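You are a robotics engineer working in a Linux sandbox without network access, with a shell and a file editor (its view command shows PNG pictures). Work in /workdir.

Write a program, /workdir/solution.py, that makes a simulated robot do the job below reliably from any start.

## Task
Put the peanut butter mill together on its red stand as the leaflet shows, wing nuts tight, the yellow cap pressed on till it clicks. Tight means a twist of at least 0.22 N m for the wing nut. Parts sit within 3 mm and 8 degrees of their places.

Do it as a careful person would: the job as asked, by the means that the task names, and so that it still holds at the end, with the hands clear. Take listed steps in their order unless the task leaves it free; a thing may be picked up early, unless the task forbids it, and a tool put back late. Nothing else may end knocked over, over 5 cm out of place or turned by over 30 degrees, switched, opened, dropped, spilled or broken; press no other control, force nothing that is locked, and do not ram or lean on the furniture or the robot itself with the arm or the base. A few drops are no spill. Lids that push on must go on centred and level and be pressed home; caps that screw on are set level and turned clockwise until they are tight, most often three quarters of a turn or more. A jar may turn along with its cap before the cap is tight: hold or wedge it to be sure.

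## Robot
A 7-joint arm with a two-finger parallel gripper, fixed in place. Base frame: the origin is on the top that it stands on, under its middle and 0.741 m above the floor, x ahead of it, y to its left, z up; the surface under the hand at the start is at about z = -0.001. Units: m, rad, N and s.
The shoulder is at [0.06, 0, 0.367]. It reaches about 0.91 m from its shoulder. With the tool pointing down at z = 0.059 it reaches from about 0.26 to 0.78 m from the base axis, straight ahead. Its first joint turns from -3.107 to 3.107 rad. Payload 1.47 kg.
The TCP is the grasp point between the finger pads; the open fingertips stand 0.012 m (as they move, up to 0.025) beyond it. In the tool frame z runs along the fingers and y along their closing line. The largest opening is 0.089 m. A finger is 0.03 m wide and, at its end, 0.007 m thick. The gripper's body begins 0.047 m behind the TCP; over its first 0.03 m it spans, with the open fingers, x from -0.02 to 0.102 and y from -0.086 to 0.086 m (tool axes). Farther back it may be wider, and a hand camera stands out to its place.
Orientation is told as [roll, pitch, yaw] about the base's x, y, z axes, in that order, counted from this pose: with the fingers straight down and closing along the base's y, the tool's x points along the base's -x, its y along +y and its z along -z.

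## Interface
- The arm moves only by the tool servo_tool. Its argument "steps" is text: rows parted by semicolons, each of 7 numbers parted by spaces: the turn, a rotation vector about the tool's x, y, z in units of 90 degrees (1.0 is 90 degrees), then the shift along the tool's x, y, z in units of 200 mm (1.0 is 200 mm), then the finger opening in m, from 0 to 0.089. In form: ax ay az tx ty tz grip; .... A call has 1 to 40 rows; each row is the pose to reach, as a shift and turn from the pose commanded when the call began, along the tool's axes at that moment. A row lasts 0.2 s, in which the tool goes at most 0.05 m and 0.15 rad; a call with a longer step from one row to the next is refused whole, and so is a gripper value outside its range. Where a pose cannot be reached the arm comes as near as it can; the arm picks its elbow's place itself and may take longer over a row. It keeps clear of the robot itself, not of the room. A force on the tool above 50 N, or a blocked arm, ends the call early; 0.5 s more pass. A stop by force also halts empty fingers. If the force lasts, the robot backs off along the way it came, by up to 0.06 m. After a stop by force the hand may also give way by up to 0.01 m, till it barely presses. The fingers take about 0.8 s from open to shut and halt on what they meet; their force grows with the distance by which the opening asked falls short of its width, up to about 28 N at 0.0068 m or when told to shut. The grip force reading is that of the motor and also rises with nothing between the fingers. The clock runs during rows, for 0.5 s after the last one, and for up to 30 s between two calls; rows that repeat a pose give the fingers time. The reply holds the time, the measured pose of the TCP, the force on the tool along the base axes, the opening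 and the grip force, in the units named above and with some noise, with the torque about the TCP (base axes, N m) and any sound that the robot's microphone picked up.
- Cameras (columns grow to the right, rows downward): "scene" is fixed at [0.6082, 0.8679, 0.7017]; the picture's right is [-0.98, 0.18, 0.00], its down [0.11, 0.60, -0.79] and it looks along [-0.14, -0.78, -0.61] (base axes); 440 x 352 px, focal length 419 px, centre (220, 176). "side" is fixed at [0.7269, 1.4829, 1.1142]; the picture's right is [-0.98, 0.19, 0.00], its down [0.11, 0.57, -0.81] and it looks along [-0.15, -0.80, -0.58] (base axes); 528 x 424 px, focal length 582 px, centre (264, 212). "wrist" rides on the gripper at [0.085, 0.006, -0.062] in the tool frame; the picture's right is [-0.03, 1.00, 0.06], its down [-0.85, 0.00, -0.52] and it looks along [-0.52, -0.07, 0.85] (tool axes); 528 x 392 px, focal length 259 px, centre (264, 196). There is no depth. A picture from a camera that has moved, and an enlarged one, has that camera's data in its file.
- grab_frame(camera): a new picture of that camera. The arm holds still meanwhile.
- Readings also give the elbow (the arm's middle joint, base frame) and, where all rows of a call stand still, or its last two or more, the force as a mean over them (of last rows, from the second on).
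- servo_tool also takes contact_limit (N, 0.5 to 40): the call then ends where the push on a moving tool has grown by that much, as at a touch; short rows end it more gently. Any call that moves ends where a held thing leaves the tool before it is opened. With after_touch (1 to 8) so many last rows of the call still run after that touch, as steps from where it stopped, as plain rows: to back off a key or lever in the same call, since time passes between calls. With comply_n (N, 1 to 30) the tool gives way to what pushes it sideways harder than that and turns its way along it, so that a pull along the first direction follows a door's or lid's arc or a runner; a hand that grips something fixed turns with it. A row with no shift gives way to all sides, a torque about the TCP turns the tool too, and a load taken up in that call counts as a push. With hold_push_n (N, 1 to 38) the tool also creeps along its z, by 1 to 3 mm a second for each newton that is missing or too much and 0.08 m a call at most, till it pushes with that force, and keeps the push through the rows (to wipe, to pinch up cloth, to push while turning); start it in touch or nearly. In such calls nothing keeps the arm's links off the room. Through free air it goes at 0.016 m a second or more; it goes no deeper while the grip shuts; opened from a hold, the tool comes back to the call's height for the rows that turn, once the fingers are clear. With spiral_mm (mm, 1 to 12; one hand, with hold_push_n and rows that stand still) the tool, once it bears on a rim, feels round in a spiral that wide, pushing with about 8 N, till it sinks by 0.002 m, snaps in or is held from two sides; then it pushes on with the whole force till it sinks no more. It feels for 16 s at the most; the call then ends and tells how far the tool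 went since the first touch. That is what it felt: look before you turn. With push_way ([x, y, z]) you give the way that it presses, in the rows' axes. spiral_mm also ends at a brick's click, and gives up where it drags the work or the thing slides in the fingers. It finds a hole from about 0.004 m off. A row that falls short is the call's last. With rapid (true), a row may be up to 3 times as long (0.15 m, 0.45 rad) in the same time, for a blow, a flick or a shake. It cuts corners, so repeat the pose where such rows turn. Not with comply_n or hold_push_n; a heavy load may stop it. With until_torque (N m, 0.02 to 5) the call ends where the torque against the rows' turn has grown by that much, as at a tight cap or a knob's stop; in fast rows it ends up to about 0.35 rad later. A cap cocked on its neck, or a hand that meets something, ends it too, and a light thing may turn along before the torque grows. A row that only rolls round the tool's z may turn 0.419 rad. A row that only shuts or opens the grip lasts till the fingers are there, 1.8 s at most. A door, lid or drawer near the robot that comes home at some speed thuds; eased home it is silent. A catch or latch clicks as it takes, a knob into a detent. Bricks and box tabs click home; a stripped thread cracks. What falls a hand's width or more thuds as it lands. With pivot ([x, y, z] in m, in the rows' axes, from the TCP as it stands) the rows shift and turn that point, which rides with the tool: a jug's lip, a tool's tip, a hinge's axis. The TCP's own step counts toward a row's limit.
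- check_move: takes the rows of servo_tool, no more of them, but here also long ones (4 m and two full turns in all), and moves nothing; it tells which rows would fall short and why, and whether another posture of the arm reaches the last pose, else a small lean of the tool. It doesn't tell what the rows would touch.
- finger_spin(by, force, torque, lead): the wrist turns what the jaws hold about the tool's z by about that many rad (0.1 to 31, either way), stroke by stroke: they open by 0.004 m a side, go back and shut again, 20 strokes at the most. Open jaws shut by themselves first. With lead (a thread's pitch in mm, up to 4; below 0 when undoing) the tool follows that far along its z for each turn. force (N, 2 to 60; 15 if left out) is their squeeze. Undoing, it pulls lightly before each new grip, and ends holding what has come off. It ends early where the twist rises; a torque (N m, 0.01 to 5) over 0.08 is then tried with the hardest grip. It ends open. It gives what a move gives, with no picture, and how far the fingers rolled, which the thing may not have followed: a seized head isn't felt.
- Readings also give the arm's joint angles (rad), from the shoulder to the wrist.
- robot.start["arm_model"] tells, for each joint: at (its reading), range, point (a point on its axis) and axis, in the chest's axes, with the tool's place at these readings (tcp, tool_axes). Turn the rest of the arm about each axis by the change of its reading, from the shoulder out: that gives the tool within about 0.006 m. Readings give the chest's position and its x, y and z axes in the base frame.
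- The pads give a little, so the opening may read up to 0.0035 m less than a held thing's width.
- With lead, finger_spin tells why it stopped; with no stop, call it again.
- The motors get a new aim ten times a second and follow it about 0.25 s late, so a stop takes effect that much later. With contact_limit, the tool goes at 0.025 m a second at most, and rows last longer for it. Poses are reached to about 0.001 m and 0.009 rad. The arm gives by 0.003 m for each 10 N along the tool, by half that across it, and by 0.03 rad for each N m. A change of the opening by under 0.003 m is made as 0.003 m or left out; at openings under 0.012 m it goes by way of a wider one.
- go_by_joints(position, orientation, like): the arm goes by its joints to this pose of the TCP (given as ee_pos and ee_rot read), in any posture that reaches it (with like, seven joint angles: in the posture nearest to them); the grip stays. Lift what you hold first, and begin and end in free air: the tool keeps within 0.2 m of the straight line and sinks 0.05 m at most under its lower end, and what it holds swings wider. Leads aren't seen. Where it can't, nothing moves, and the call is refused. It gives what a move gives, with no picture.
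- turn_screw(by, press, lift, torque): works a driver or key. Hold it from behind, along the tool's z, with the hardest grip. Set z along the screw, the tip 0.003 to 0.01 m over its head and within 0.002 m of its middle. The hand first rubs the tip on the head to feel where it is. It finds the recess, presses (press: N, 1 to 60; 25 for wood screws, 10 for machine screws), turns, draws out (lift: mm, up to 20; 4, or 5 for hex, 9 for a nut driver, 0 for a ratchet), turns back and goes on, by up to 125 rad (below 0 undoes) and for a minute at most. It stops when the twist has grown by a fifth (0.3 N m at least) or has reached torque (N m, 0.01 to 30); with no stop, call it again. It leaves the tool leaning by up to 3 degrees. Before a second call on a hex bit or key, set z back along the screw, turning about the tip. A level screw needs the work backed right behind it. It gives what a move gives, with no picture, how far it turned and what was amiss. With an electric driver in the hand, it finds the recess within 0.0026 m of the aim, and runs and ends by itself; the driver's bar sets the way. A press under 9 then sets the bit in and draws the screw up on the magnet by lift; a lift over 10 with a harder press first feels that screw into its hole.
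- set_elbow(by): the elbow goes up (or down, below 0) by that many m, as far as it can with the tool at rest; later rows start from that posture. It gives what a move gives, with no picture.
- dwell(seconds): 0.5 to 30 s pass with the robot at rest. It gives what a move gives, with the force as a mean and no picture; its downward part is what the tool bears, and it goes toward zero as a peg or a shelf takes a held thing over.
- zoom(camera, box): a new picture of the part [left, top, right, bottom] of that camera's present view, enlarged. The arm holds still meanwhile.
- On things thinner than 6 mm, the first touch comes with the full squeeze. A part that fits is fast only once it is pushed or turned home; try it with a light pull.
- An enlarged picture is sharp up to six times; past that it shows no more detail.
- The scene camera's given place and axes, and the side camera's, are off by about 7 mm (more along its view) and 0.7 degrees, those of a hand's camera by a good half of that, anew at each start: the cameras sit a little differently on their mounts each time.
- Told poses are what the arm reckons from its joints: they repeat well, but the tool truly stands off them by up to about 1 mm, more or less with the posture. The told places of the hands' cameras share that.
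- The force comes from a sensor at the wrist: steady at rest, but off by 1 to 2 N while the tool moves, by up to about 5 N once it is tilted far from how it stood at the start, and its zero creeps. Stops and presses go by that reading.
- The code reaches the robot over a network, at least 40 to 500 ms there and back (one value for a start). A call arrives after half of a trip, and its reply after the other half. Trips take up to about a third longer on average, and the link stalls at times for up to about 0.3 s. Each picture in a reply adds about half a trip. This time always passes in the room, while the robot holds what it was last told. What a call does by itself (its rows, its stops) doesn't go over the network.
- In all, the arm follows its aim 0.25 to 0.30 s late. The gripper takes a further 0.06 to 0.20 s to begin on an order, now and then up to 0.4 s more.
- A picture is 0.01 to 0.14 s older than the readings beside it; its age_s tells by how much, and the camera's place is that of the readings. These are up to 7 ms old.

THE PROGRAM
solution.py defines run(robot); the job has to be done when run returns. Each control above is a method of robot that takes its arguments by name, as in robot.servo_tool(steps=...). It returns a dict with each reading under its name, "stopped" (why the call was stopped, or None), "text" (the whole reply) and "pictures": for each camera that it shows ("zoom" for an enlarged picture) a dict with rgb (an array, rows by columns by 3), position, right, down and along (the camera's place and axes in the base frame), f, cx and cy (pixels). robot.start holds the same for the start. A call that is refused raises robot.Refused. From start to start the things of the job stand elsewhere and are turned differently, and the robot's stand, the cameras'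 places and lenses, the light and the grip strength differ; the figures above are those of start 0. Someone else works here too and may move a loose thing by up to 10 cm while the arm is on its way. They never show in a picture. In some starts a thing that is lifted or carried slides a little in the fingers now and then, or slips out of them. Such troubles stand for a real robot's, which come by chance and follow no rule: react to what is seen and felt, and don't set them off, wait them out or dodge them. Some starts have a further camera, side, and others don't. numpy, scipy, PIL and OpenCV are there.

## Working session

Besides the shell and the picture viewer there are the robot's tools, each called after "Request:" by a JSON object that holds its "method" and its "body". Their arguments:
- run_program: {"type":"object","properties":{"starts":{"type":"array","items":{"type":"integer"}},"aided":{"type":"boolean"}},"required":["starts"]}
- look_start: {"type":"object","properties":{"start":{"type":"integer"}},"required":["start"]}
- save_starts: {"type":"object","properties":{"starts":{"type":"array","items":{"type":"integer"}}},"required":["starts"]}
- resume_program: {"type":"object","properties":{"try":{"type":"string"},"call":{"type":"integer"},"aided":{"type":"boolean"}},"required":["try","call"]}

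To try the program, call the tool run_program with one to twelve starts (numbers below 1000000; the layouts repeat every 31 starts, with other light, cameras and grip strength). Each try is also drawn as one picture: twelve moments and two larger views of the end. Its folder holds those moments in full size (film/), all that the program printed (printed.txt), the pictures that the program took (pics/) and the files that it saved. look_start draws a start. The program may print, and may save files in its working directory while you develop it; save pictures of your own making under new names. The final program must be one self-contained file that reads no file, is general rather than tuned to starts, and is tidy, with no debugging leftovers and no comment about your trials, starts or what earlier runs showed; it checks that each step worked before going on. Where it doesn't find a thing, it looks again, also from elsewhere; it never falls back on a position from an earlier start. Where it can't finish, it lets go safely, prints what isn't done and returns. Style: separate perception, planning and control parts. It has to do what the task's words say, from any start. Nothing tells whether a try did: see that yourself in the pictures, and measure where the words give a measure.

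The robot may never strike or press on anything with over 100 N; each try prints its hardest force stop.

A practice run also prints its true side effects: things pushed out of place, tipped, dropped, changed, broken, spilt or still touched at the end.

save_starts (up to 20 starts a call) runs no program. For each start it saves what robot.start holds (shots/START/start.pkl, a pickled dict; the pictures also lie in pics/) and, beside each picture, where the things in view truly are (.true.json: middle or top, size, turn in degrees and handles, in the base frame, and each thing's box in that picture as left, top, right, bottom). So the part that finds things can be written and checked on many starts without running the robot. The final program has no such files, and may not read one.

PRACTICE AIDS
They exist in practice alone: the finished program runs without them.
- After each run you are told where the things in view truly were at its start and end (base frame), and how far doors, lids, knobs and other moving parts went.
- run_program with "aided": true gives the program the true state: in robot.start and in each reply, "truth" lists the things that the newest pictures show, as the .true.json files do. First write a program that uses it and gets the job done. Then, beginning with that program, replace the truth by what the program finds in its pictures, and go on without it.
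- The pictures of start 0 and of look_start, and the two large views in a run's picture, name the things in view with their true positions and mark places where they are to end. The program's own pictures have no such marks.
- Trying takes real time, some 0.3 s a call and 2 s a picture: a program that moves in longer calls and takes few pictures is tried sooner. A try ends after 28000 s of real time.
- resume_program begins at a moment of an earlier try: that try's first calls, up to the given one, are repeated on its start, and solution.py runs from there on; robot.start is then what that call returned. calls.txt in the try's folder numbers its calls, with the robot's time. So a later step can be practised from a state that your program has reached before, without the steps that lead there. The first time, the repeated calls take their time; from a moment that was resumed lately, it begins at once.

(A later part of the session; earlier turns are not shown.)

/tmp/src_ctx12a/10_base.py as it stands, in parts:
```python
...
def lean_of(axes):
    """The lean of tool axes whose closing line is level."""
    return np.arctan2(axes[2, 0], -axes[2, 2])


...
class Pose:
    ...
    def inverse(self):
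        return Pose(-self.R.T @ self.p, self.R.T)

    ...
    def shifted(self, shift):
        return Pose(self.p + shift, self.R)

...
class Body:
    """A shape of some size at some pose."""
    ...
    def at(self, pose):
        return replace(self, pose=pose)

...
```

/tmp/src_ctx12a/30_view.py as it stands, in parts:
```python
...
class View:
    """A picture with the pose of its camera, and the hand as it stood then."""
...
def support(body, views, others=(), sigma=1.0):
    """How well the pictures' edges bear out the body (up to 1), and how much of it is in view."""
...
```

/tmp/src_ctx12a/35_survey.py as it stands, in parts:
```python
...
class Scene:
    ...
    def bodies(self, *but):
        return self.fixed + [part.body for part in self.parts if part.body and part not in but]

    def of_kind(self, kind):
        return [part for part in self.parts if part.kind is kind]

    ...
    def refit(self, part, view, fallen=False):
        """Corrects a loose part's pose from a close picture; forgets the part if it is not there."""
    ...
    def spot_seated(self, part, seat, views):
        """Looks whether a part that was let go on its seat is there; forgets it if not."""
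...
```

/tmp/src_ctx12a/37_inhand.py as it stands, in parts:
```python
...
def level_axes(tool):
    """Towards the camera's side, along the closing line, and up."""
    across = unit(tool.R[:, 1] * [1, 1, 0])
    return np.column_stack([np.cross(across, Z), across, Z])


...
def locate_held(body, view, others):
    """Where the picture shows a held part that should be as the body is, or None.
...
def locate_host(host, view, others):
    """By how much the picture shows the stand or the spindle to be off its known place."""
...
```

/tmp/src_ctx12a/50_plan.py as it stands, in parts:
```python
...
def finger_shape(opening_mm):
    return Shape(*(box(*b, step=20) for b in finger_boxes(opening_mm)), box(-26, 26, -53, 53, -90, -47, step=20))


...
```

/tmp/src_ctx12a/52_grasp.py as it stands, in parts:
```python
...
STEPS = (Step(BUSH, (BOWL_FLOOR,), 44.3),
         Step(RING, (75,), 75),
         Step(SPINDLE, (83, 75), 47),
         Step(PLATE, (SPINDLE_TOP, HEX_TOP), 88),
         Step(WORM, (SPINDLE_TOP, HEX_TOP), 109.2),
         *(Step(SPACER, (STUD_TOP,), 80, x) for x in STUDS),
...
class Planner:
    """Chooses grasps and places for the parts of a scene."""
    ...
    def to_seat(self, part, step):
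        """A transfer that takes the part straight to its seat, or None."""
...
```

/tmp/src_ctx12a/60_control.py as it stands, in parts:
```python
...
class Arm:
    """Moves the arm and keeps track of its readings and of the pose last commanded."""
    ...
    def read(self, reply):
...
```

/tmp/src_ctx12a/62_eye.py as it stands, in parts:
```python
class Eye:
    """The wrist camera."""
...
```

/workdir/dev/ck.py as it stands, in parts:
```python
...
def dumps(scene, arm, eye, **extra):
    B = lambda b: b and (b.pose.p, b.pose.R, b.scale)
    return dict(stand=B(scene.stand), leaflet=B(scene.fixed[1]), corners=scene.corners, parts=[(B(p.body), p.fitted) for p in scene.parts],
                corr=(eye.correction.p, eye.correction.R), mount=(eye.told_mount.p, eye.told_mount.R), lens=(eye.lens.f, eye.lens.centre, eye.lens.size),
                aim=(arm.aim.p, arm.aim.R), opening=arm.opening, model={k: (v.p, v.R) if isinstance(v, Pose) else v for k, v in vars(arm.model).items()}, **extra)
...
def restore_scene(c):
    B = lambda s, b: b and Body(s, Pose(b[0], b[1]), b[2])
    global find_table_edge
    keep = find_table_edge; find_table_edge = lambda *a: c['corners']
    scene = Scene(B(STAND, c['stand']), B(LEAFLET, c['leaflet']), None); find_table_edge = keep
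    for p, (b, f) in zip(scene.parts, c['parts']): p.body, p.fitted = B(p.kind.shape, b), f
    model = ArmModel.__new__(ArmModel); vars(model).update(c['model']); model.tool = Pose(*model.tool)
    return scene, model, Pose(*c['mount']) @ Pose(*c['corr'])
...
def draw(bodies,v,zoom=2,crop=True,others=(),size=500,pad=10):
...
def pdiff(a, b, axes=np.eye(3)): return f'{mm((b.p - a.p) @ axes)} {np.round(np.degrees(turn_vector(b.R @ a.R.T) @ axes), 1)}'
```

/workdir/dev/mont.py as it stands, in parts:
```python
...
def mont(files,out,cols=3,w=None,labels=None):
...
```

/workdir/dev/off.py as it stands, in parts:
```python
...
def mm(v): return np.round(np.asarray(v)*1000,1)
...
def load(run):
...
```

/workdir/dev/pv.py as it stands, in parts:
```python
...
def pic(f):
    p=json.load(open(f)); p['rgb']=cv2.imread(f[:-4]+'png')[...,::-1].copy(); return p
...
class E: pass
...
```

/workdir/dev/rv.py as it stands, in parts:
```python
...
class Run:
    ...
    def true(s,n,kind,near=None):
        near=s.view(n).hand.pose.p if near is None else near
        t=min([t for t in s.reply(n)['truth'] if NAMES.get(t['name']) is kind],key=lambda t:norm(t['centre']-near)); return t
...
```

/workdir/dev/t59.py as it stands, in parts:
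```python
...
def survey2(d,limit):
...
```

```bash
cd /workdir; cat dev/t62.py; echo ------; cat dev/t63.py; echo -----; cat dev/ck.py; echo ----; cat dev/res.sh; echo; cat /tmp/fixaim3.py; echo ----; cat dev/e13.py; ls shots | tr '\n' ' '
```

```text
src=open('/workdir/dev/t59.py').read().split("scene,G=survey2")[0].replace("return scene,groups[i+6:]","return scene,sc.eye.correction").replace("-0.0026","TZ")
import json
T=json.load(open('shots/466/pics/000_side.true.json')); T=T if isinstance(T,list) else T.get('things',T)
TZ=-0.0056
exec(src); exec(open('dev/ck.py').read())
scene,corr=survey2('runs/053_start466',50)
r=E(); r.start=pickle.load(open('shots/466/start.pkl','rb')); arm=Arm(r); eye=Eye(r,arm); eye.correction=corr
pl=Planner(arm.model,scene,eye.mount)
for s in STEPS[:9]: p=[p for p in scene.of_kind(s.kind) if not p.fitted][0]; p.body=pl.seat(s); p.fitted=True
pickle.dump(dumps(scene,arm,eye,call=223,k=9),open('/tmp/ck466.pkl','wb')); print([p.kind.name for p in scene.parts if not p.body],TZ,scene.stand.pose.p,scene.scale,[mm(p.body.middle) for p in scene.of_kind(SPRING)])
------
exec(open('/workdir/dev/pv.py').read()); exec(open('dev/ck.py').read())
c=pickle.load(open('/tmp/ck466.pkl','rb')); scene,model,mount=restore_scene(c); corr=Pose(*c['corr']); tm=Pose(*c['mount'])
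def V(n,w):
    v=View(pic(f'runs/053_start466/pics/{n}_zoom.json'),corr); v.hand=Body(finger_shape(w),v.told@tm.inverse()); return v
pl=Planner(model,scene,mount)
v0,v1,v2,v3=V(263,31),V(271,14),V(272,14),V(278,22)
part=scene.of_kind(SPRING)[1]
g=v0.on_level(v0.size/2,scene.table_z+.007); g[2]=scene.table_z
part.body=SPRING.resting(g,np.eye(3),scene.scale); print(scene.refit(part,v0),mm(part.body.middle))
plan=pl.to_seat(part,STEPS[9])
print([ (pdiff(p,v0.hand.pose)) for p in plan.source.path]); print([ (pdiff(p,v1.hand.pose)) for p in plan.target.path],lean_of(v1.hand.pose.R), plan.grip)
load=part.body.at(plan.source.path[0].inverse()@part.body.pose); print('load',mm(load.pose.p))
held=load.at(v1.hand.pose@load.pose); others=scene.bodies(part)
fit=locate_held(held,v1,others); ax=level_axes(v1.hand.pose)
print(pdiff(held.pose,fit.pose,ax),support(held,[v1],others),support(fit,[v1],others))
h=locate_host(scene.stand,v2,[b for b in others if b is not scene.stand]+[fit]); print(mm(h@ax))
print('end',pdiff(plan.target.path[-1],v3.hand.pose,ax))
mont([draw([held],v1,others=others),draw([fit],v1,others=others),draw([scene.stand.at(scene.stand.pose.shifted(h))],v2,1,False,others)],'/tmp/m466.png',3,500)
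print('applied',pdiff(v1.hand.pose,v3.hand.pose,ax))
print('v2 box',v2.f,v2.centre,'v1',v1.f,v1.centre)
rng=np.random.default_rng(0); ims=[]
for k in range(30):
    w=rng.choice([12,13,14,15]); v1=V(271,w)
    b=held.at(held.pose.shifted(rng.normal(0,.25*MM,3)).turned(Z*rng.uniform(0,6.3)))
    f=locate_held(b,v1,others)
    if f is None or f.pose.apart(b.pose)[0]>1.5*MM: print(k,w,f and pdiff(b.pose,f.pose,ax),f and support(f,[v1],others),support(b,[v1],others)); ims+=[draw([f],v1,1,False,others)] if f else []
if ims: mont(ims[:6],'/tmp/m466.png',3,500)
-----
import base64, zlib
def dumps(scene, arm, eye, **extra):
    B = lambda b: b and (b.pose.p, b.pose.R, b.scale)
    return dict(stand=B(scene.stand), leaflet=B(scene.fixed[1]), corners=scene.corners, parts=[(B(p.body), p.fitted) for p in scene.parts],
                corr=(eye.correction.p, eye.correction.R), mount=(eye.told_mount.p, eye.told_mount.R), lens=(eye.lens.f, eye.lens.centre, eye.lens.size),
                aim=(arm.aim.p, arm.aim.R), opening=arm.opening, model={k: (v.p, v.R) if isinstance(v, Pose) else v for k, v in vars(arm.model).items()}, **extra)
def checkpoint(robot, name, scene, arm, eye, **extra):
    robot.dwell(seconds=0.5)
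    pickle.dump(dumps(scene, arm, eye, call=robot.n, **extra), open(f'ck_{name}.pkl', 'wb')); P('CK', name, robot.n)
def restore_scene(c):
    B = lambda s, b: b and Body(s, Pose(b[0], b[1]), b[2])
    global find_table_edge
    keep = find_table_edge; find_table_edge = lambda *a: c['corners']
    scene = Scene(B(STAND, c['stand']), B(LEAFLET, c['leaflet']), None); find_table_edge = keep
    for p, (b, f) in zip(scene.parts, c['parts']): p.body, p.fitted = B(p.kind.shape, b), f
    model = ArmModel.__new__(ArmModel); vars(model).update(c['model']); model.tool = Pose(*model.tool)
    return scene, model, Pose(*c['mount']) @ Pose(*c['corr'])
def restore(robot, c):
    scene, model, _ = restore_scene(c)
    arm = Arm.__new__(Arm); arm.robot, arm.model, arm.opening, arm.aim = robot, model, c['opening'], Pose(*c['aim']); arm.has_clicked = False; arm.read(robot.start)
    eye = Eye.__new__(Eye); eye.robot, eye.arm, eye.told_mount, eye.correction = robot, arm, Pose(*c['mount']), Pose(*c['corr'])
    eye.lens = View.__new__(View); eye.lens.f, eye.lens.centre, eye.lens.size = c['lens']
    robot.n = c['call']
    return scene, arm, eye
NAMES = {'brass bush':BUSH,'white thrust ring':RING,'mill spindle':SPINDLE,'toothed grinding plate':PLATE,'feed worm':WORM,'red upper plate':UPPER,'black spacer':SPACER,'blue spring':SPRING,'steel hopper':HOPPER,'mill crank':CRANK,'wing nut':NUT,'yellow end cap':CAP,'spindle block':BLOCK}
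def true_of(robot, kind, near):
    tt = [t for t in robot.truth or () if NAMES.get(t['name']) is kind]
    if not tt: return None
    t = min(tt, key=lambda t: norm(t['centre'] - near))
    return f"d{mm(t['centre'] - near)} yaw {t['yaw']} tilt {t['tilt']}"
def draw(bodies,v,zoom=2,crop=True,others=(),size=500,pad=10):
    im=cv2.resize(v.rgb[...,::-1],None,fx=zoom,fy=zoom,interpolation=cv2.INTER_CUBIC); allp=[]
    for b in bodies:
        l=outline(b,v,[o for o in [*bodies,*others] if o is not b]); Q=(l.pixels+.5)*zoom-.5; allp.append((v.project(b.skin)+.5)*zoom)
        for p in Q: cv2.circle(im,tuple(int(x) for x in np.round(p*16)),12,(0,255,0),-1,cv2.LINE_AA,4)
    if crop:
        Q=np.vstack(allp); c=(Q.min(0)+Q.max(0))/2; h=min(2000,(Q.max(0)-Q.min(0)).max()/2+pad)
        im=cv2.resize(cv2.getRectSubPix(im,(int(2*h),int(2*h)),tuple(map(float,np.clip(c,0,np.array(im.shape[1::-1])-1)))),(size,size))
    return im

def shot(robot, name, bodies, view, others=()):
    cv2.imwrite(f'o_{robot.n:04d}_{name.replace(" ", "_")}.jpg', draw(bodies, view, 1, False, others))
def pdiff(a, b, axes=np.eye(3)): return f'{mm((b.p - a.p) @ axes)} {np.round(np.degrees(turn_vector(b.R @ a.R.T) @ axes), 1)}'
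----
#!/bin/bash
# res.sh runs/NNN_x/ck_name.pkl dev/x.py : build with an embedded checkpoint CK
cd /workdir
python3 -c "
import base64,pickle,sys
b=open('$1','rb').read(); print('CK = pickle.loads(base64.b64decode(%r))'%base64.b64encode(b)); print('call',pickle.loads(b)['call'],file=sys.stderr)" > /tmp/ck_embed.py
shift; dev/build.sh dev/ck.py /tmp/ck_embed.py "$@"

_restore = restore
def restore(robot, c):
    c['call'] = 242
    scene, arm, eye = _restore(robot, c); arm.aim = arm.tool; arm.opening = arm.width
    p = scene.of_kind(SPRING)[1]; p.body = Planner(arm.model, scene, eye.mount).seat(STEPS[9]); scene.forget(p)
    return scene, arm, eye
_do = Job.do
Job.do = lambda s, step: _do(s, step) if STEPS.index(step) < 10 else None
ATTEMPTS = 3
----
def spy(robot, job):
    import builtins
    global print
    print = lambda *a, **k: builtins.print(*a, **k) if 'file' in k else (P('PRINT', *a), builtins.print(f'[{robot.n}]', *a))
    def wrap_(cls, name, after=None, before=None):
        f = getattr(cls, name) if cls else globals()[name]
        def g(*a, **k):
            s = before(*a, **k) if before else None
            r = f(*a, **k)
            if after:
                try: after(r, s, *a, **k)
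                except Exception: P('SPYERR', traceback.format_exc()[-300:])
            return r
        setattr(cls, name, g) if cls else globals().__setitem__(name, g)
    def ck(name):
        pickle.dump(dumps(job.scene, job.arm, job.eye, call=robot.n, k=name), open(f'ck_{name}.pkl', 'wb'))
    def b_do(s, step):
        k = STEPS.index(step); P('=====', k, step.kind.name, 'call', robot.n)
        if not os.path.exists(f'ck_{k}.pkl'): robot.dwell(seconds=0.5); ck(k)
    wrap_(Job, 'do', before=b_do)
    def a_refit(r, b0, s, part, view, **k):
        b = part.body or b0; P('refit', r, pdiff(b0.pose, b.pose), np.round(support(b, [view], s.bodies(part)), 2), true_of(robot, part.kind, b.middle))
        if not r: shot(robot, 'refit', [b], view)
    wrap_(Scene, 'refit', a_refit, lambda s, part, view, **k: part.body)
    def desc(t):
        f = lambda a: 'l%.2f y%d c%.1f' % (np.arctan2(a.path[0].R[2, 0], -a.path[0].R[2, 2]), np.degrees(wrap(heading(a.path[0].R[:, 1]) + np.pi / 2 - job.arm.model.bearing(a.path[0].p))), a.cost)
        return f'[{f(t.source)} > {f(t.target)} ={t.cost:.1f}] w{t.grip.width}'
    wrap_(Hand, 'take', before=lambda s, part, plan: P('take', desc(plan)))
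    def a_held(r, _, body, view, others, *more):
        b = r or body; P('inhand', bool(r), pdiff(body.pose, b.pose, level_axes(view.hand.pose)), np.round(support(b, [view], others), 2), true_of(robot, job.hand.part.kind, b.middle)); shot(robot, 'held', [b], view, others)
        pickle.dump((robot.n, job.hand.part.kind.name, body.pose.p, body.pose.R, body.scale), open('held.pkl', 'ab'))
    wrap_(None, 'locate_held', a_held)
    def a_host(r, _, host, view, others):
        b = host.at(host.pose.shifted(r)); P('host', mm(r @ level_axes(view.hand.pose)), np.round(support(b, [view], others), 2)); shot(robot, 'host', [b], view, others)
    wrap_(None, 'locate_host', a_host)
    wrap_(Fitter, 'lower', lambda r, _, s, step, seat: P('gap', mm(r), mm(s.hand.held.pose.p - seat.p)[:2], true_of(robot, s.hand.part.kind, s.hand.held.middle)))
    def a_seated(r, _, s, part, seat, views):
        b = part.body or seat; P('seated', part.fitted, pdiff(seat.pose, b.pose), np.round(support(b, views, s.bodies(part)), 2), true_of(robot, part.kind, seat.middle)); shot(robot, 'after', [b], views[0], s.bodies(part))
    wrap_(Scene, 'spot_seated', a_seated)
    def a_travel(r, q0, s, pose, room, load=None):
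        if not r:
            goal = s.model.solve(pose); P('TRAVELFAIL', mm(pose.p), 'from', np.round(q0, 2), 'now', np.round(s.joints, 2), 'goal', goal is not None and np.round(goal, 2), 'stopped', s.stopped)
            if hasattr(job, 'scene'): pickle.dump(dumps(job.scene, job.arm, job.eye, call=robot.n, q0=q0, pose=(pose.p, pose.R), width=s.width), open(f'tf_{robot.n}.pkl', 'wb'))
    wrap_(Arm, 'travel', a_travel, lambda s, *a, **k: s.joints)
    def a_turned(r, _, part, view, others):
        P('turned', pdiff(part.body.pose, r.pose), np.round(support(r, [view], others), 2), 'stand yaw', np.degrees(job.scene.stand.pose.yaw), true_of(robot, part.kind, r.middle)); shot(robot, 'turned', [r], view, others)
    wrap_(None, 'locate_turned', a_turned)
    def report(*a, **k):
        for p in job.scene.parts if hasattr(job, 'scene') else ():
            if not p.body: P('MISSING', p.kind.name)
    def a_search(r, _, s, planner, part, *more): P('found', mm(part.body.middle), np.degrees(part.body.pose.tilt), true_of(robot, part.kind, part.body.middle)); report()
    wrap_(Scout, 'search', a_search, lambda *a: P('SEARCH'))
    wrap_(Job, 'prepare', lambda *a: (report(), P('scale', job.scene.scale, 'stand', mm(job.scene.stand.pose.p), np.degrees(job.scene.stand.pose.yaw))))
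def main(robot):
    global Job
    if 'CK' in globals():
        job = Job.__new__(Job); job.scene, job.arm, job.eye = restore(robot, CK); job.scout = Scout(job.arm, job.eye); job.chosen = {}; job.hand = None
        job.scout.survey = lambda: job.scene
        keep = Job.persist; Job.persist = lambda s, action, *a: bool(a) and STEPS.index(a[0]) < CK['k'] or keep(s, action, *a)
    else: job = Job(robot)
    spy(robot, job); cls = Job; Job = lambda robot: job
    try: final_run(robot)
    finally:
        pickle.dump(dumps(job.scene, job.arm, job.eye, call=robot.n), open('ck_end.pkl', 'wb'))
0 1 10 11 12 13 14 15 16 17 18 19 2 20 21 22 23 24 25 26 27 28 29 3 30 31 32 33 34 35 36 37 38 39 4 450 466 5 6 7 8 9 
```

```bash
cd /workdir; sed -n 60,130p runs/060_start496/calls.txt | cut -c1-200; head -30 runs/060_start496/printed.txt; ls runs/060_start496/pics | grep png | sed -n 1,90p | tr '\n' ' '
```

```text
60 91.4 s zoom
61 92.7 s servo_tool
62 94.5 s servo_tool
63 96.0 s servo_tool
64 97.7 s servo_tool
65 99.1 s go_by_joints
66 100.3 s go_by_joints
67 102.0 s servo_tool
68 102.2 s zoom
69 103.0 s zoom
70 104.5 s servo_tool
71 109.5 s servo_tool
72 110.8 s servo_tool
73 112.4 s servo_tool
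74 112.6 s zoom
75 114.9 s servo_tool
76 117.1 s go_by_joints
77 119.1 s go_by_joints
78 119.2 s zoom
79 120.5 s servo_tool
80 122.4 s servo_tool
81 123.8 s servo_tool
82 125.7 s servo_tool
83 127.7 s go_by_joints
84 128.9 s go_by_joints
85 130.6 s servo_tool
86 130.8 s zoom
87 131.6 s zoom
88 133.1 s servo_tool
89 135.3 s servo_tool
90 136.6 s servo_tool
91 138.0 s servo_tool
92 138.2 s zoom
93 140.1 s servo_tool
94 142.0 s go_by_joints
95 142.1 s zoom
96 143.5 s servo_tool
97 146.8 s servo_tool
98 148.2 s servo_tool
99 150.7 s servo_tool
100 152.2 s go_by_joints
101 154.3 s go_by_joints
102 156.8 s servo_tool
103 156.9 s zoom
104 158.1 s zoom
105 159.6 s servo_tool
106 162.4 s servo_tool
107 163.4 s servo_tool
108 163.6 s zoom
109 165.9 s servo_tool
110 167.9 s servo_tool
111 169.0 s servo_tool
112 170.1 s servo_tool
113 172.0 s servo_tool
114 173.1 s servo_tool
115 174.2 s servo_tool
116 176.1 s servo_tool
117 177.2 s servo_tool
118 178.3 s servo_tool
119 180.4 s servo_tool
120 181.4 s servo_tool
121 182.6 s servo_tool
122 184.6 s servo_tool
123 185.7 s servo_tool
124 185.8 s zoom
125 187.8 s servo_tool
126 189.9 s servo_tool
127 191.0 s servo_tool
128 192.1 s servo_tool
129 194.2 s servo_tool
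130 195.2 s servo_tool
Setback: the spindle does not go down to its seat.
Setback: the spindle does not go down to its seat.
Setback: the spindle does not go down to its seat.
Setback: the spindle is not where it was.
Setback: the spindle has tipped between the fingers.
Setback: the spindle has tipped between the fingers.
Setback: the spindle has tipped between the fingers.
Setback: the spindle does not go down to its seat.
Setback: the spindle does not go down to its seat.
Setback: the spindle has tipped between the fingers.
Setback: the spindle does not go down to its seat.
Setback: the spindle has tipped between the fingers.
Setback: the yellow cap is not seen in its seat.
Setback: the yellow cap is not to be seen.
Setback: the yellow cap is not where it was.
Setback: there is no way to take the yellow cap.
Setback: there is no way to take the yellow cap.
Setback: there is no way to take the yellow cap.
Setback: the yellow cap is not to be seen.
Setback: the yellow cap is not to be seen.
Setback: there is no way to take the yellow cap.
Setback: the yellow cap is not to be seen.
Setback: the yellow cap is not to be seen.
Setback: the yellow cap is not to be seen.
Setback: the yellow cap is not to be seen.
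Setback: the yellow cap is not to be seen.
Setback: there is no way to take the yellow cap.
Not done: yellow cap
000_scene.png 000_side.png 000_wrist.png 002_wrist.png 004_wrist.png 007_wrist.png 009_wrist.png 012_zoom.png 014_wrist.png 015_zoom.png 016_zoom.png 017_zoom.png 018_zoom.png 019_zoom.png 022_wrist.png 023_zoom.png 024_zoom.png 025_zoom.png 026_zoom.png 027_zoom.png 029_wrist.png 030_zoom.png 031_zoom.png 032_zoom.png 033_zoom.png 034_zoom.png 037_wrist.png 038_zoom.png 039_zoom.png 040_zoom.png 041_zoom.png 042_zoom.png 044_wrist.png 045_zoom.png 046_zoom.png 047_zoom.png 048_zoom.png 049_zoom.png 052_wrist.png 053_zoom.png 054_zoom.png 055_zoom.png 056_zoom.png 057_zoom.png 068_zoom.png 078_zoom.png 079_zoom.png 085_zoom.png 090_zoom.png 100_zoom.png 101_zoom.png 1034_zoom.png 1048_zoom.png 1051_zoom.png 1053_zoom.png 1072_zoom.png 1076_zoom.png 107_zoom.png 1083_zoom.png 1084_zoom.png 1089_zoom.png 1092_zoom.png 110_zoom.png 1148_zoom.png 1155_zoom.png 1156_zoom.png 1162_zoom.png 1165_zoom.png 1172_zoom.png 1173_zoom.png 1180_zoom.png 1183_zoom.png 1190_zoom.png 1191_zoom.png 1196_zoom.png 1199_wrist.png 1200_zoom.png 1201_zoom.png 1202_zoom.png 1203_zoom.png 1206_wrist.png 1207_zoom.png 1208_zoom.png 1209_zoom.png 120_zoom.png 1210_zoom.png 1213_wrist.png 1214_zoom.png 1215_zoom.png 1216_zoom.png 
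```

Request:
{"method": "save_starts", "body": {"starts": [496,492]}}

```text
shots/496: start.pkl, pics/000_scene.true.json, pics/000_wrist.true.json, pics/000_side.true.json
shots/492: start.pkl, pics/000_scene.true.json, pics/000_wrist.true.json, pics/000_side.true.json
```

```bash
cd /workdir; cat dev/t59.py | head -30; python3 -c "
import json
for k in (496,492):
    T=json.load(open(f'shots/{k}/pics/000_side.true.json')); T=T if isinstance(T,list) else T.get('things',T)
    for t in T: print(k,{a:b for a,b in t.items() if a!='box'})
" | cut -c1-220
```

```text
exec(open('/workdir/dev/pv.py').read())
def survey2(d,limit):
    groups,v0=groups_of(d,limit); pan=[g[0] for g in groups if len(g)<5]; i=len(pan); ring=[g[:6] for g in groups[i:i+6]]
    stand=match_stand(find_stand(pan,v0.pose.p),[groups[i-1][1]])
    wides=[g[0] for g in ring]; quarters=[v for g in ring for v in g[1:5]]; close=[g[5] for g in ring]
    sc=Scout(None,E()); stand=sc.fit_stand(stand,pan+wides,close,quarters); stand=sc.fit_stand(stand,pan+wides,close,quarters,-0.0026)
    for g in groups[i+6:]:
        for v in g: v.pose=v.told@sc.eye.correction
    scene=Scene(stand,find_leaflet(pan+wides,stand),wides); scene.identify(wides,quarters,stand.pose.p,.55,False)
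    return scene,groups[i+6:]
scene,G=survey2('runs/048_start450',260)
print([(g[0].name,len(g)) for g in G]); part=scene.of_kind(SPINDLE)[0]; place=part.body.middle
c=pickle.load(open('runs/032_start78/ck_2.pkl','rb')); exec(open('dev/ck.py').read()); _,model,mount=restore_scene(c); ims=[]
for a,b,half in ((0,3,.25),(3,10,.65),(10,13,.25)):
    part.body=None; g=G[a:b]; t0=time.time()
    scene.identify([x[0] for x in g],[v for x in g for v in x[5:]]+[v for x in g for v in x[1:5]],place,half,True)
    B=part.body; print(a,B and (mm(B.middle),np.degrees(B.pose.tilt),np.degrees(B.pose.yaw)),round(time.time()-t0),flush=True)
    if B:
        vs=clearest([v for x in g for v in x[1:]],B.middle,scene.bodies(part)); print(support(B,vs,scene.bodies(part))); ims+=[draw([B],v,others=scene.bodies(part)) for v in vs[:2]]
        pl=Planner(model,scene,mount)
        for t in pl.to_seat(part,STEPS[2]),pl.to_table(part): print(t and (round(t.cost,1),t.grip.low,round(lean_of(t.source.path[0].R),2),round(lean_of(t.target.path[0].R),2),np.degrees(t.goal.pose.tilt)))
mont(ims,'/tmp/m450.png',3,420)
496 {'name': 'brass bush', 'centre': [0.414, 0.214, 0.015], 'size': [0.03, 0.031, 0.03], 'yaw': -131.0, 'tilt': 0, 'foot_top_z': [-0.001, 0.03]}
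496 {'name': 'white thrust ring', 'centre': [0.542, -0.11, 0.003], 'size': [0.03, 0.031, 0.008], 'yaw': -157.0, 'tilt': 0, 'foot_top_z': [-0.001, 0.007]}
496 {'name': 'mill spindle', 'centre': [0.582, 0.249, 0.083], 'size': [0.024, 0.024, 0.157], 'yaw': -179.0, 'tilt': 0, 'foot_top_z': [0.004, 0.161]}
496 {'name': 'toothed grinding plate', 'centre': [0.684, 0.03, 0.01], 'size': [0.082, 0.082, 0.021], 'yaw': -133.0, 'tilt': 0, 'foot_top_z': [-0.001, 0.02]}
496 {'name': 'feed worm', 'centre': [0.719, -0.057, 0.032], 'size': [0.035, 0.035, 0.065], 'yaw': 64.0, 'tilt': 0, 'foot_top_z': [-0.001, 0.064]}
496 {'name': 'red upper plate', 'centre': [0.346, -0.1, 0.012], 'size': [0.165, 0.09, 0.025], 'yaw': -142.0, 'tilt': 0, 'foot_top_z': [-0.001, 0.024]}
496 {'name': 'black spacer', 'centre': [0.376, 0.066, 0.008], 'size': [0.018, 0.018, 0.018], 'yaw': -21.0, 'tilt': 0, 'foot_top_z': [-0.001, 0.017]}
496 {'name': 'blue spring', 'centre': [0.209, 0.132, 0.007], 'size': [0.016, 0.016, 0.016], 'yaw': -70.0, 'tilt': 0, 'foot_top_z': [-0.001, 0.015]}
496 {'name': 'black spacer', 'centre': [0.293, 0.222, 0.008], 'size': [0.018, 0.018, 0.018], 'yaw': 24.0, 'tilt': 0, 'foot_top_z': [-0.001, 0.017]}
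496 {'name': 'blue spring', 'centre': [0.248, -0.05, 0.007], 'size': [0.016, 0.016, 0.016], 'yaw': -171.0, 'tilt': 0, 'foot_top_z': [-0.001, 0.015]}
496 {'name': 'steel hopper', 'centre': [0.842, 0.166, 0.028], 'size': [0.098, 0.098, 0.058], 'yaw': -73.0, 'tilt': 0, 'foot_top_z': [-0.001, 0.057]}
496 {'name': 'mill crank', 'centre': [0.448, -0.192, 0.029], 'size': [0.126, 0.025, 0.059], 'yaw': -68.0, 'tilt': 0, 'foot_top_z': [-0.001, 0.058]}
496 {'name': 'wing nut', 'centre': [0.526, 0.332, 0.008], 'size': [0.037, 0.017, 0.022], 'yaw': -48.0, 'tilt': 90, 'foot_top_z': [-0.001, 0.016]}
496 {'name': 'wing nut', 'centre': [0.152, -0.044, 0.008], 'size': [0.037, 0.017, 0.022], 'yaw': -130.0, 'tilt': 90, 'foot_top_z': [-0.001, 0.016]}
496 {'name': 'yellow end cap', 'centre': [0.501, 0.406, 0.007], 'size': [0.023, 0.023, 0.016], 'yaw': -36.0, 'tilt': 0, 'foot_top_z': [-0.001, 0.015]}
496 {'name': 'leaflet', 'centre': [0.673, -0.272, 0.13], 'size': [0.414, 0.19, 0.262], 'yaw': -141.0, 'tilt': 0, 'foot_top_z': [-0.001, 0.261]}
492 {'name': 'brass bush', 'centre': [0.332, 0.142, 0.014], 'size': [0.028, 0.03, 0.029], 'yaw': -140.0, 'tilt': 0, 'foot_top_z': [-0.001, 0.028]}
492 {'name': 'white thrust ring', 'centre': [0.447, 0.322, 0.003], 'size': [0.028, 0.03, 0.007], 'yaw': 41.0, 'tilt': 0, 'foot_top_z': [-0.001, 0.007]}
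492 {'name': 'mill spindle', 'centre': [0.652, 0.265, 0.078], 'size': [0.022, 0.022, 0.148], 'yaw': 129.0, 'tilt': 0, 'foot_top_z': [0.004, 0.152]}
492 {'name': 'toothed grinding plate', 'centre': [0.86, 0.175, 0.009], 'size': [0.078, 0.078, 0.019], 'yaw': -3.0, 'tilt': 0, 'foot_top_z': [-0.001, 0.019]}
492 {'name': 'feed worm', 'centre': [0.565, 0.183, 0.03], 'size': [0.033, 0.033, 0.061], 'yaw': 132.0, 'tilt': 0, 'foot_top_z': [-0.001, 0.061]}
492 {'name': 'red upper plate', 'centre': [0.225, -0.043, 0.011], 'size': [0.156, 0.085, 0.024], 'yaw': -135.0, 'tilt': 0, 'foot_top_z': [-0.001, 0.023]}
492 {'name': 'black spacer', 'centre': [0.59, 0.384, 0.008], 'size': [0.017, 0.017, 0.017], 'yaw': -32.0, 'tilt': 0, 'foot_top_z': [-0.001, 0.016]}
492 {'name': 'blue spring', 'centre': [0.52, 0.234, 0.007], 'size': [0.015, 0.015, 0.015], 'yaw': -96.0, 'tilt': 0, 'foot_top_z': [-0.001, 0.014]}
492 {'name': 'black spacer', 'centre': [0.436, 0.283, 0.008], 'size': [0.017, 0.017, 0.017], 'yaw': -85.0, 'tilt': 0, 'foot_top_z': [-0.001, 0.016]}
492 {'name': 'blue spring', 'centre': [0.246, 0.222, 0.007], 'size': [0.015, 0.015, 0.015], 'yaw': 35.0, 'tilt': 0, 'foot_top_z': [-0.001, 0.014]}
492 {'name': 'steel hopper', 'centre': [0.596, -0.071, 0.027], 'size': [0.093, 0.093, 0.055], 'yaw': -66.0, 'tilt': 0, 'foot_top_z': [-0.001, 0.054]}
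492 {'name': 'mill crank', 'centre': [0.396, -0.174, 0.027], 'size': [0.119, 0.023, 0.056], 'yaw': 6.0, 'tilt': 0, 'foot_top_z': [-0.001, 0.055]}
492 {'name': 'wing nut', 'centre': [0.295, 0.075, 0.007], 'size': [0.035, 0.016, 0.02], 'yaw': 105.0, 'tilt': 90, 'foot_top_z': [-0.001, 0.015]}
492 {'name': 'wing nut', 'centre': [0.678, -0.015, 0.007], 'size': [0.035, 0.016, 0.02], 'yaw': 166.0, 'tilt': 90, 'foot_top_z': [-0.001, 0.015]}
492 {'name': 'yellow end cap', 'centre': [0.304, 0.197, 0.007], 'size': [0.021, 0.021, 0.015], 'yaw': 178.0, 'tilt': 0, 'foot_top_z': [-0.001, 0.014]}
```

```bash
cd /workdir; cat > dev/t68.py <<'EOF'
src=open('/workdir/dev/t59.py').read().split("scene,G=survey2")[0].replace("return scene,groups[i+6:]","return scene,sc.eye.correction").replace("-0.0026","TZ")
TZ=-0.001
exec(src); exec(open('dev/ck.py').read())
scene,corr=survey2('runs/060_start496',58)
r=E(); r.start=pickle.load(open('shots/496/start.pkl','rb')); arm=Arm(r); eye=Eye(r,arm); eye.correction=corr
pickle.dump(dumps(scene,arm,eye,call=57,k=0),open('/tmp/ck496.pkl','wb')); print([p.kind.name for p in scene.parts if not p.body],TZ,scene.stand.pose.p,scene.scale)
EOF
python3 dev/t68.py
cat > dev/t69.py <<'EOF'
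exec(open('/workdir/dev/pv.py').read()); exec(open('dev/ck.py').read())
c=pickle.load(open('/tmp/ck496.pkl','rb')); scene,model,mount=restore_scene(c); corr=Pose(*c['corr']); tm=Pose(*c['mount'])
def V(n,w):
    v=View(pic(f'runs/060_start496/pics/{n:03d}_zoom.json'),corr); v.hand=Body(finger_shape(w),v.told@tm.inverse()); return v
pl=Planner(model,scene,mount); ims=[]
for k,(a,b,c_,d,w) in enumerate([(68,78,79,85,30),(90,100,101,107,30),(110,120,121,125,10)]):
    step=STEPS[k]; part=scene.of_kind(step.kind)[0]; print('==',step.kind.name)
    v0,v1,v2,v3=V(a,w+16),V(b,w),V(c_,w),V(d,w+7*(k<2))
    print(scene.refit(part,v0),mm(part.body.middle))
    plan=pl.to_seat(part,step)
    print([ (pdiff(p,v0.hand.pose)) for p in plan.source.path]); print([ (pdiff(p,v1.hand.pose)) for p in plan.target.path],lean_of(v1.hand.pose.R))
    load=part.body.at(plan.source.path[0].inverse()@part.body.pose); print('load',mm(load.pose.p))
    held=load.at(v1.hand.pose@load.pose); others=scene.bodies(part)
    fit=locate_held(held,v1,others); ax=level_axes(v1.hand.pose)
    print('inhand',pdiff(held.pose,fit.pose,ax),support(held,[v1],others),support(fit,[v1],others))
    h=locate_host(scene.stand,v2,[b for b in others if b is not scene.stand]+[fit]); print('host',mm(h@ax))
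    ims+=[draw([held],v1,others=others),draw([fit],v1,others=others),draw([scene.stand.at(scene.stand.pose.shifted(h)),fit,*[p.body for p in scene.parts if p.fitted]],v2,1,False,others)]
    if k<2:
        scene.spot_seated(part,plan.goal,[v3]); print('seated',pdiff(plan.goal.pose,part.body.pose,ax),pdiff(plan.goal.pose,part.body.pose)); ims+=[draw([part.body],v3,others=others)]
    else:
        held=load.at(v3.hand.pose@v1.hand.pose.inverse()@fit.pose); f=locate_held(held,v3,others); print(pdiff(plan.goal.pose,held.pose,ax),pdiff(plan.goal.pose,f.pose,ax)); ims+=[draw([f],v3,others=others)]
    print('applied',pdiff(v1.hand.pose,v3.hand.pose,ax))
mont(ims,'/tmp/m496.png',4,420)
EOF
python3 dev/t69.py
```

```text
[] -0.001 [ 0.49  0.04 -0.  ] 0.9798913384231314
== brass bush
True [413.8 214.7  14. ]
['[ 0.4  0.3 70.3] [ 0.2 -0.1  0.1]', '[ 0.4  0.3 60.3] [ 0.2 -0.1  0.1]', '[0.4 0.3 0.3] [ 0.2 -0.1  0.1]']
['[-0.  -0.2 37.7] [ 0.2  0.1 -0.2]', '[-0.  -0.2  0.4] [ 0.2  0.1 -0.2]', '[ -0.   -0.2 -59.6] [ 0.2  0.1 -0.2]'] -0.0005318945624720688
load [ 0.   0.  48.1]
inhand [-0.2 -0.3  0. ] [-0.   0.  -0.4] (np.float64(0.8891592969667936), np.float64(0.8846111106687121)) (np.float64(0.9038734190202029), np.float64(0.8929019843074897))
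host [ 0.2  0.4 -0. ]
seated [-0.   0.1  0. ] [ 0.  0. -0.] [ 0.1 -0.1  0. ] [ 0.  0. -0.]
applied [-0.7  1.1 60.2] [0.2 0.3 0. ]
== white ring
True [ 542.4 -109.5    2.9]
['[-0.   0.4 71. ] [ 0. -0. -0.]', '[-0.   0.4 61. ] [ 0. -0. -0.]', '[-0.   0.4  1. ] [ 0. -0. -0.]']
['[-0.2 -1.  16.7] [  0.1  -0.2 -30.2]', '[-0.2 -1.   0.7] [  0.1  -0.2 -30.2]', '[ -0.2  -1.  -59.3] [  0.1  -0.2 -30.2]'] 0.003943721705244225
load [ 0.   0.  26.7]
inhand [-1.4 -0.3  0. ] [ 0.  -0.  -0.3] (np.float64(0.2533392104907285), np.float64(0.8800708721614853)) (np.float64(0.9018305899196803), np.float64(0.8850913007231891))
host [-0.2  0.8 -0. ]
seated [-0.6  0.8  0. ] [0. 0. 0.] [ 0.3 -0.9  0. ] [0. 0. 0.]
applied [ 0.2  0.5 60.2] [ 0.1 -0.1  0. ]
== spindle
True [582.5 250.6  82.5]
['[  0.6   0.2 105.5] [ 0.  -0.2  0.1]', '[ 0.6  0.2 60.5] [ 0.  -0.2  0.1]', '[0.6 0.2 0.5] [ 0.  -0.2  0.1]']
['[ 0.   0.2 52. ] [ 0.2 -0.   0. ]', '[0.  0.2 0.7] [ 0.2 -0.   0. ]', '[  0.    0.2 -59.3] [ 0.2 -0.   0. ]'] 0.0006170163240490908
load [  0.    0.  124.2]
inhand [ 0.7 -0.5  0. ] [-0.  -0.  -1.9] (np.float64(0.640026363467754), np.float64(0.6857909117915071)) (np.float64(0.6755342139889243), np.float64(0.6904307424838471))
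host [ 0.4  0.1 -0. ]
[ 2.6  0.7 29.9] [0.1 0.3 0.1] [ 3.3  0.8 29.9] [0.1 0.3 0.2]
applied [  2.5   1.2 -22.1] [0.3 0.2 2. ]
```

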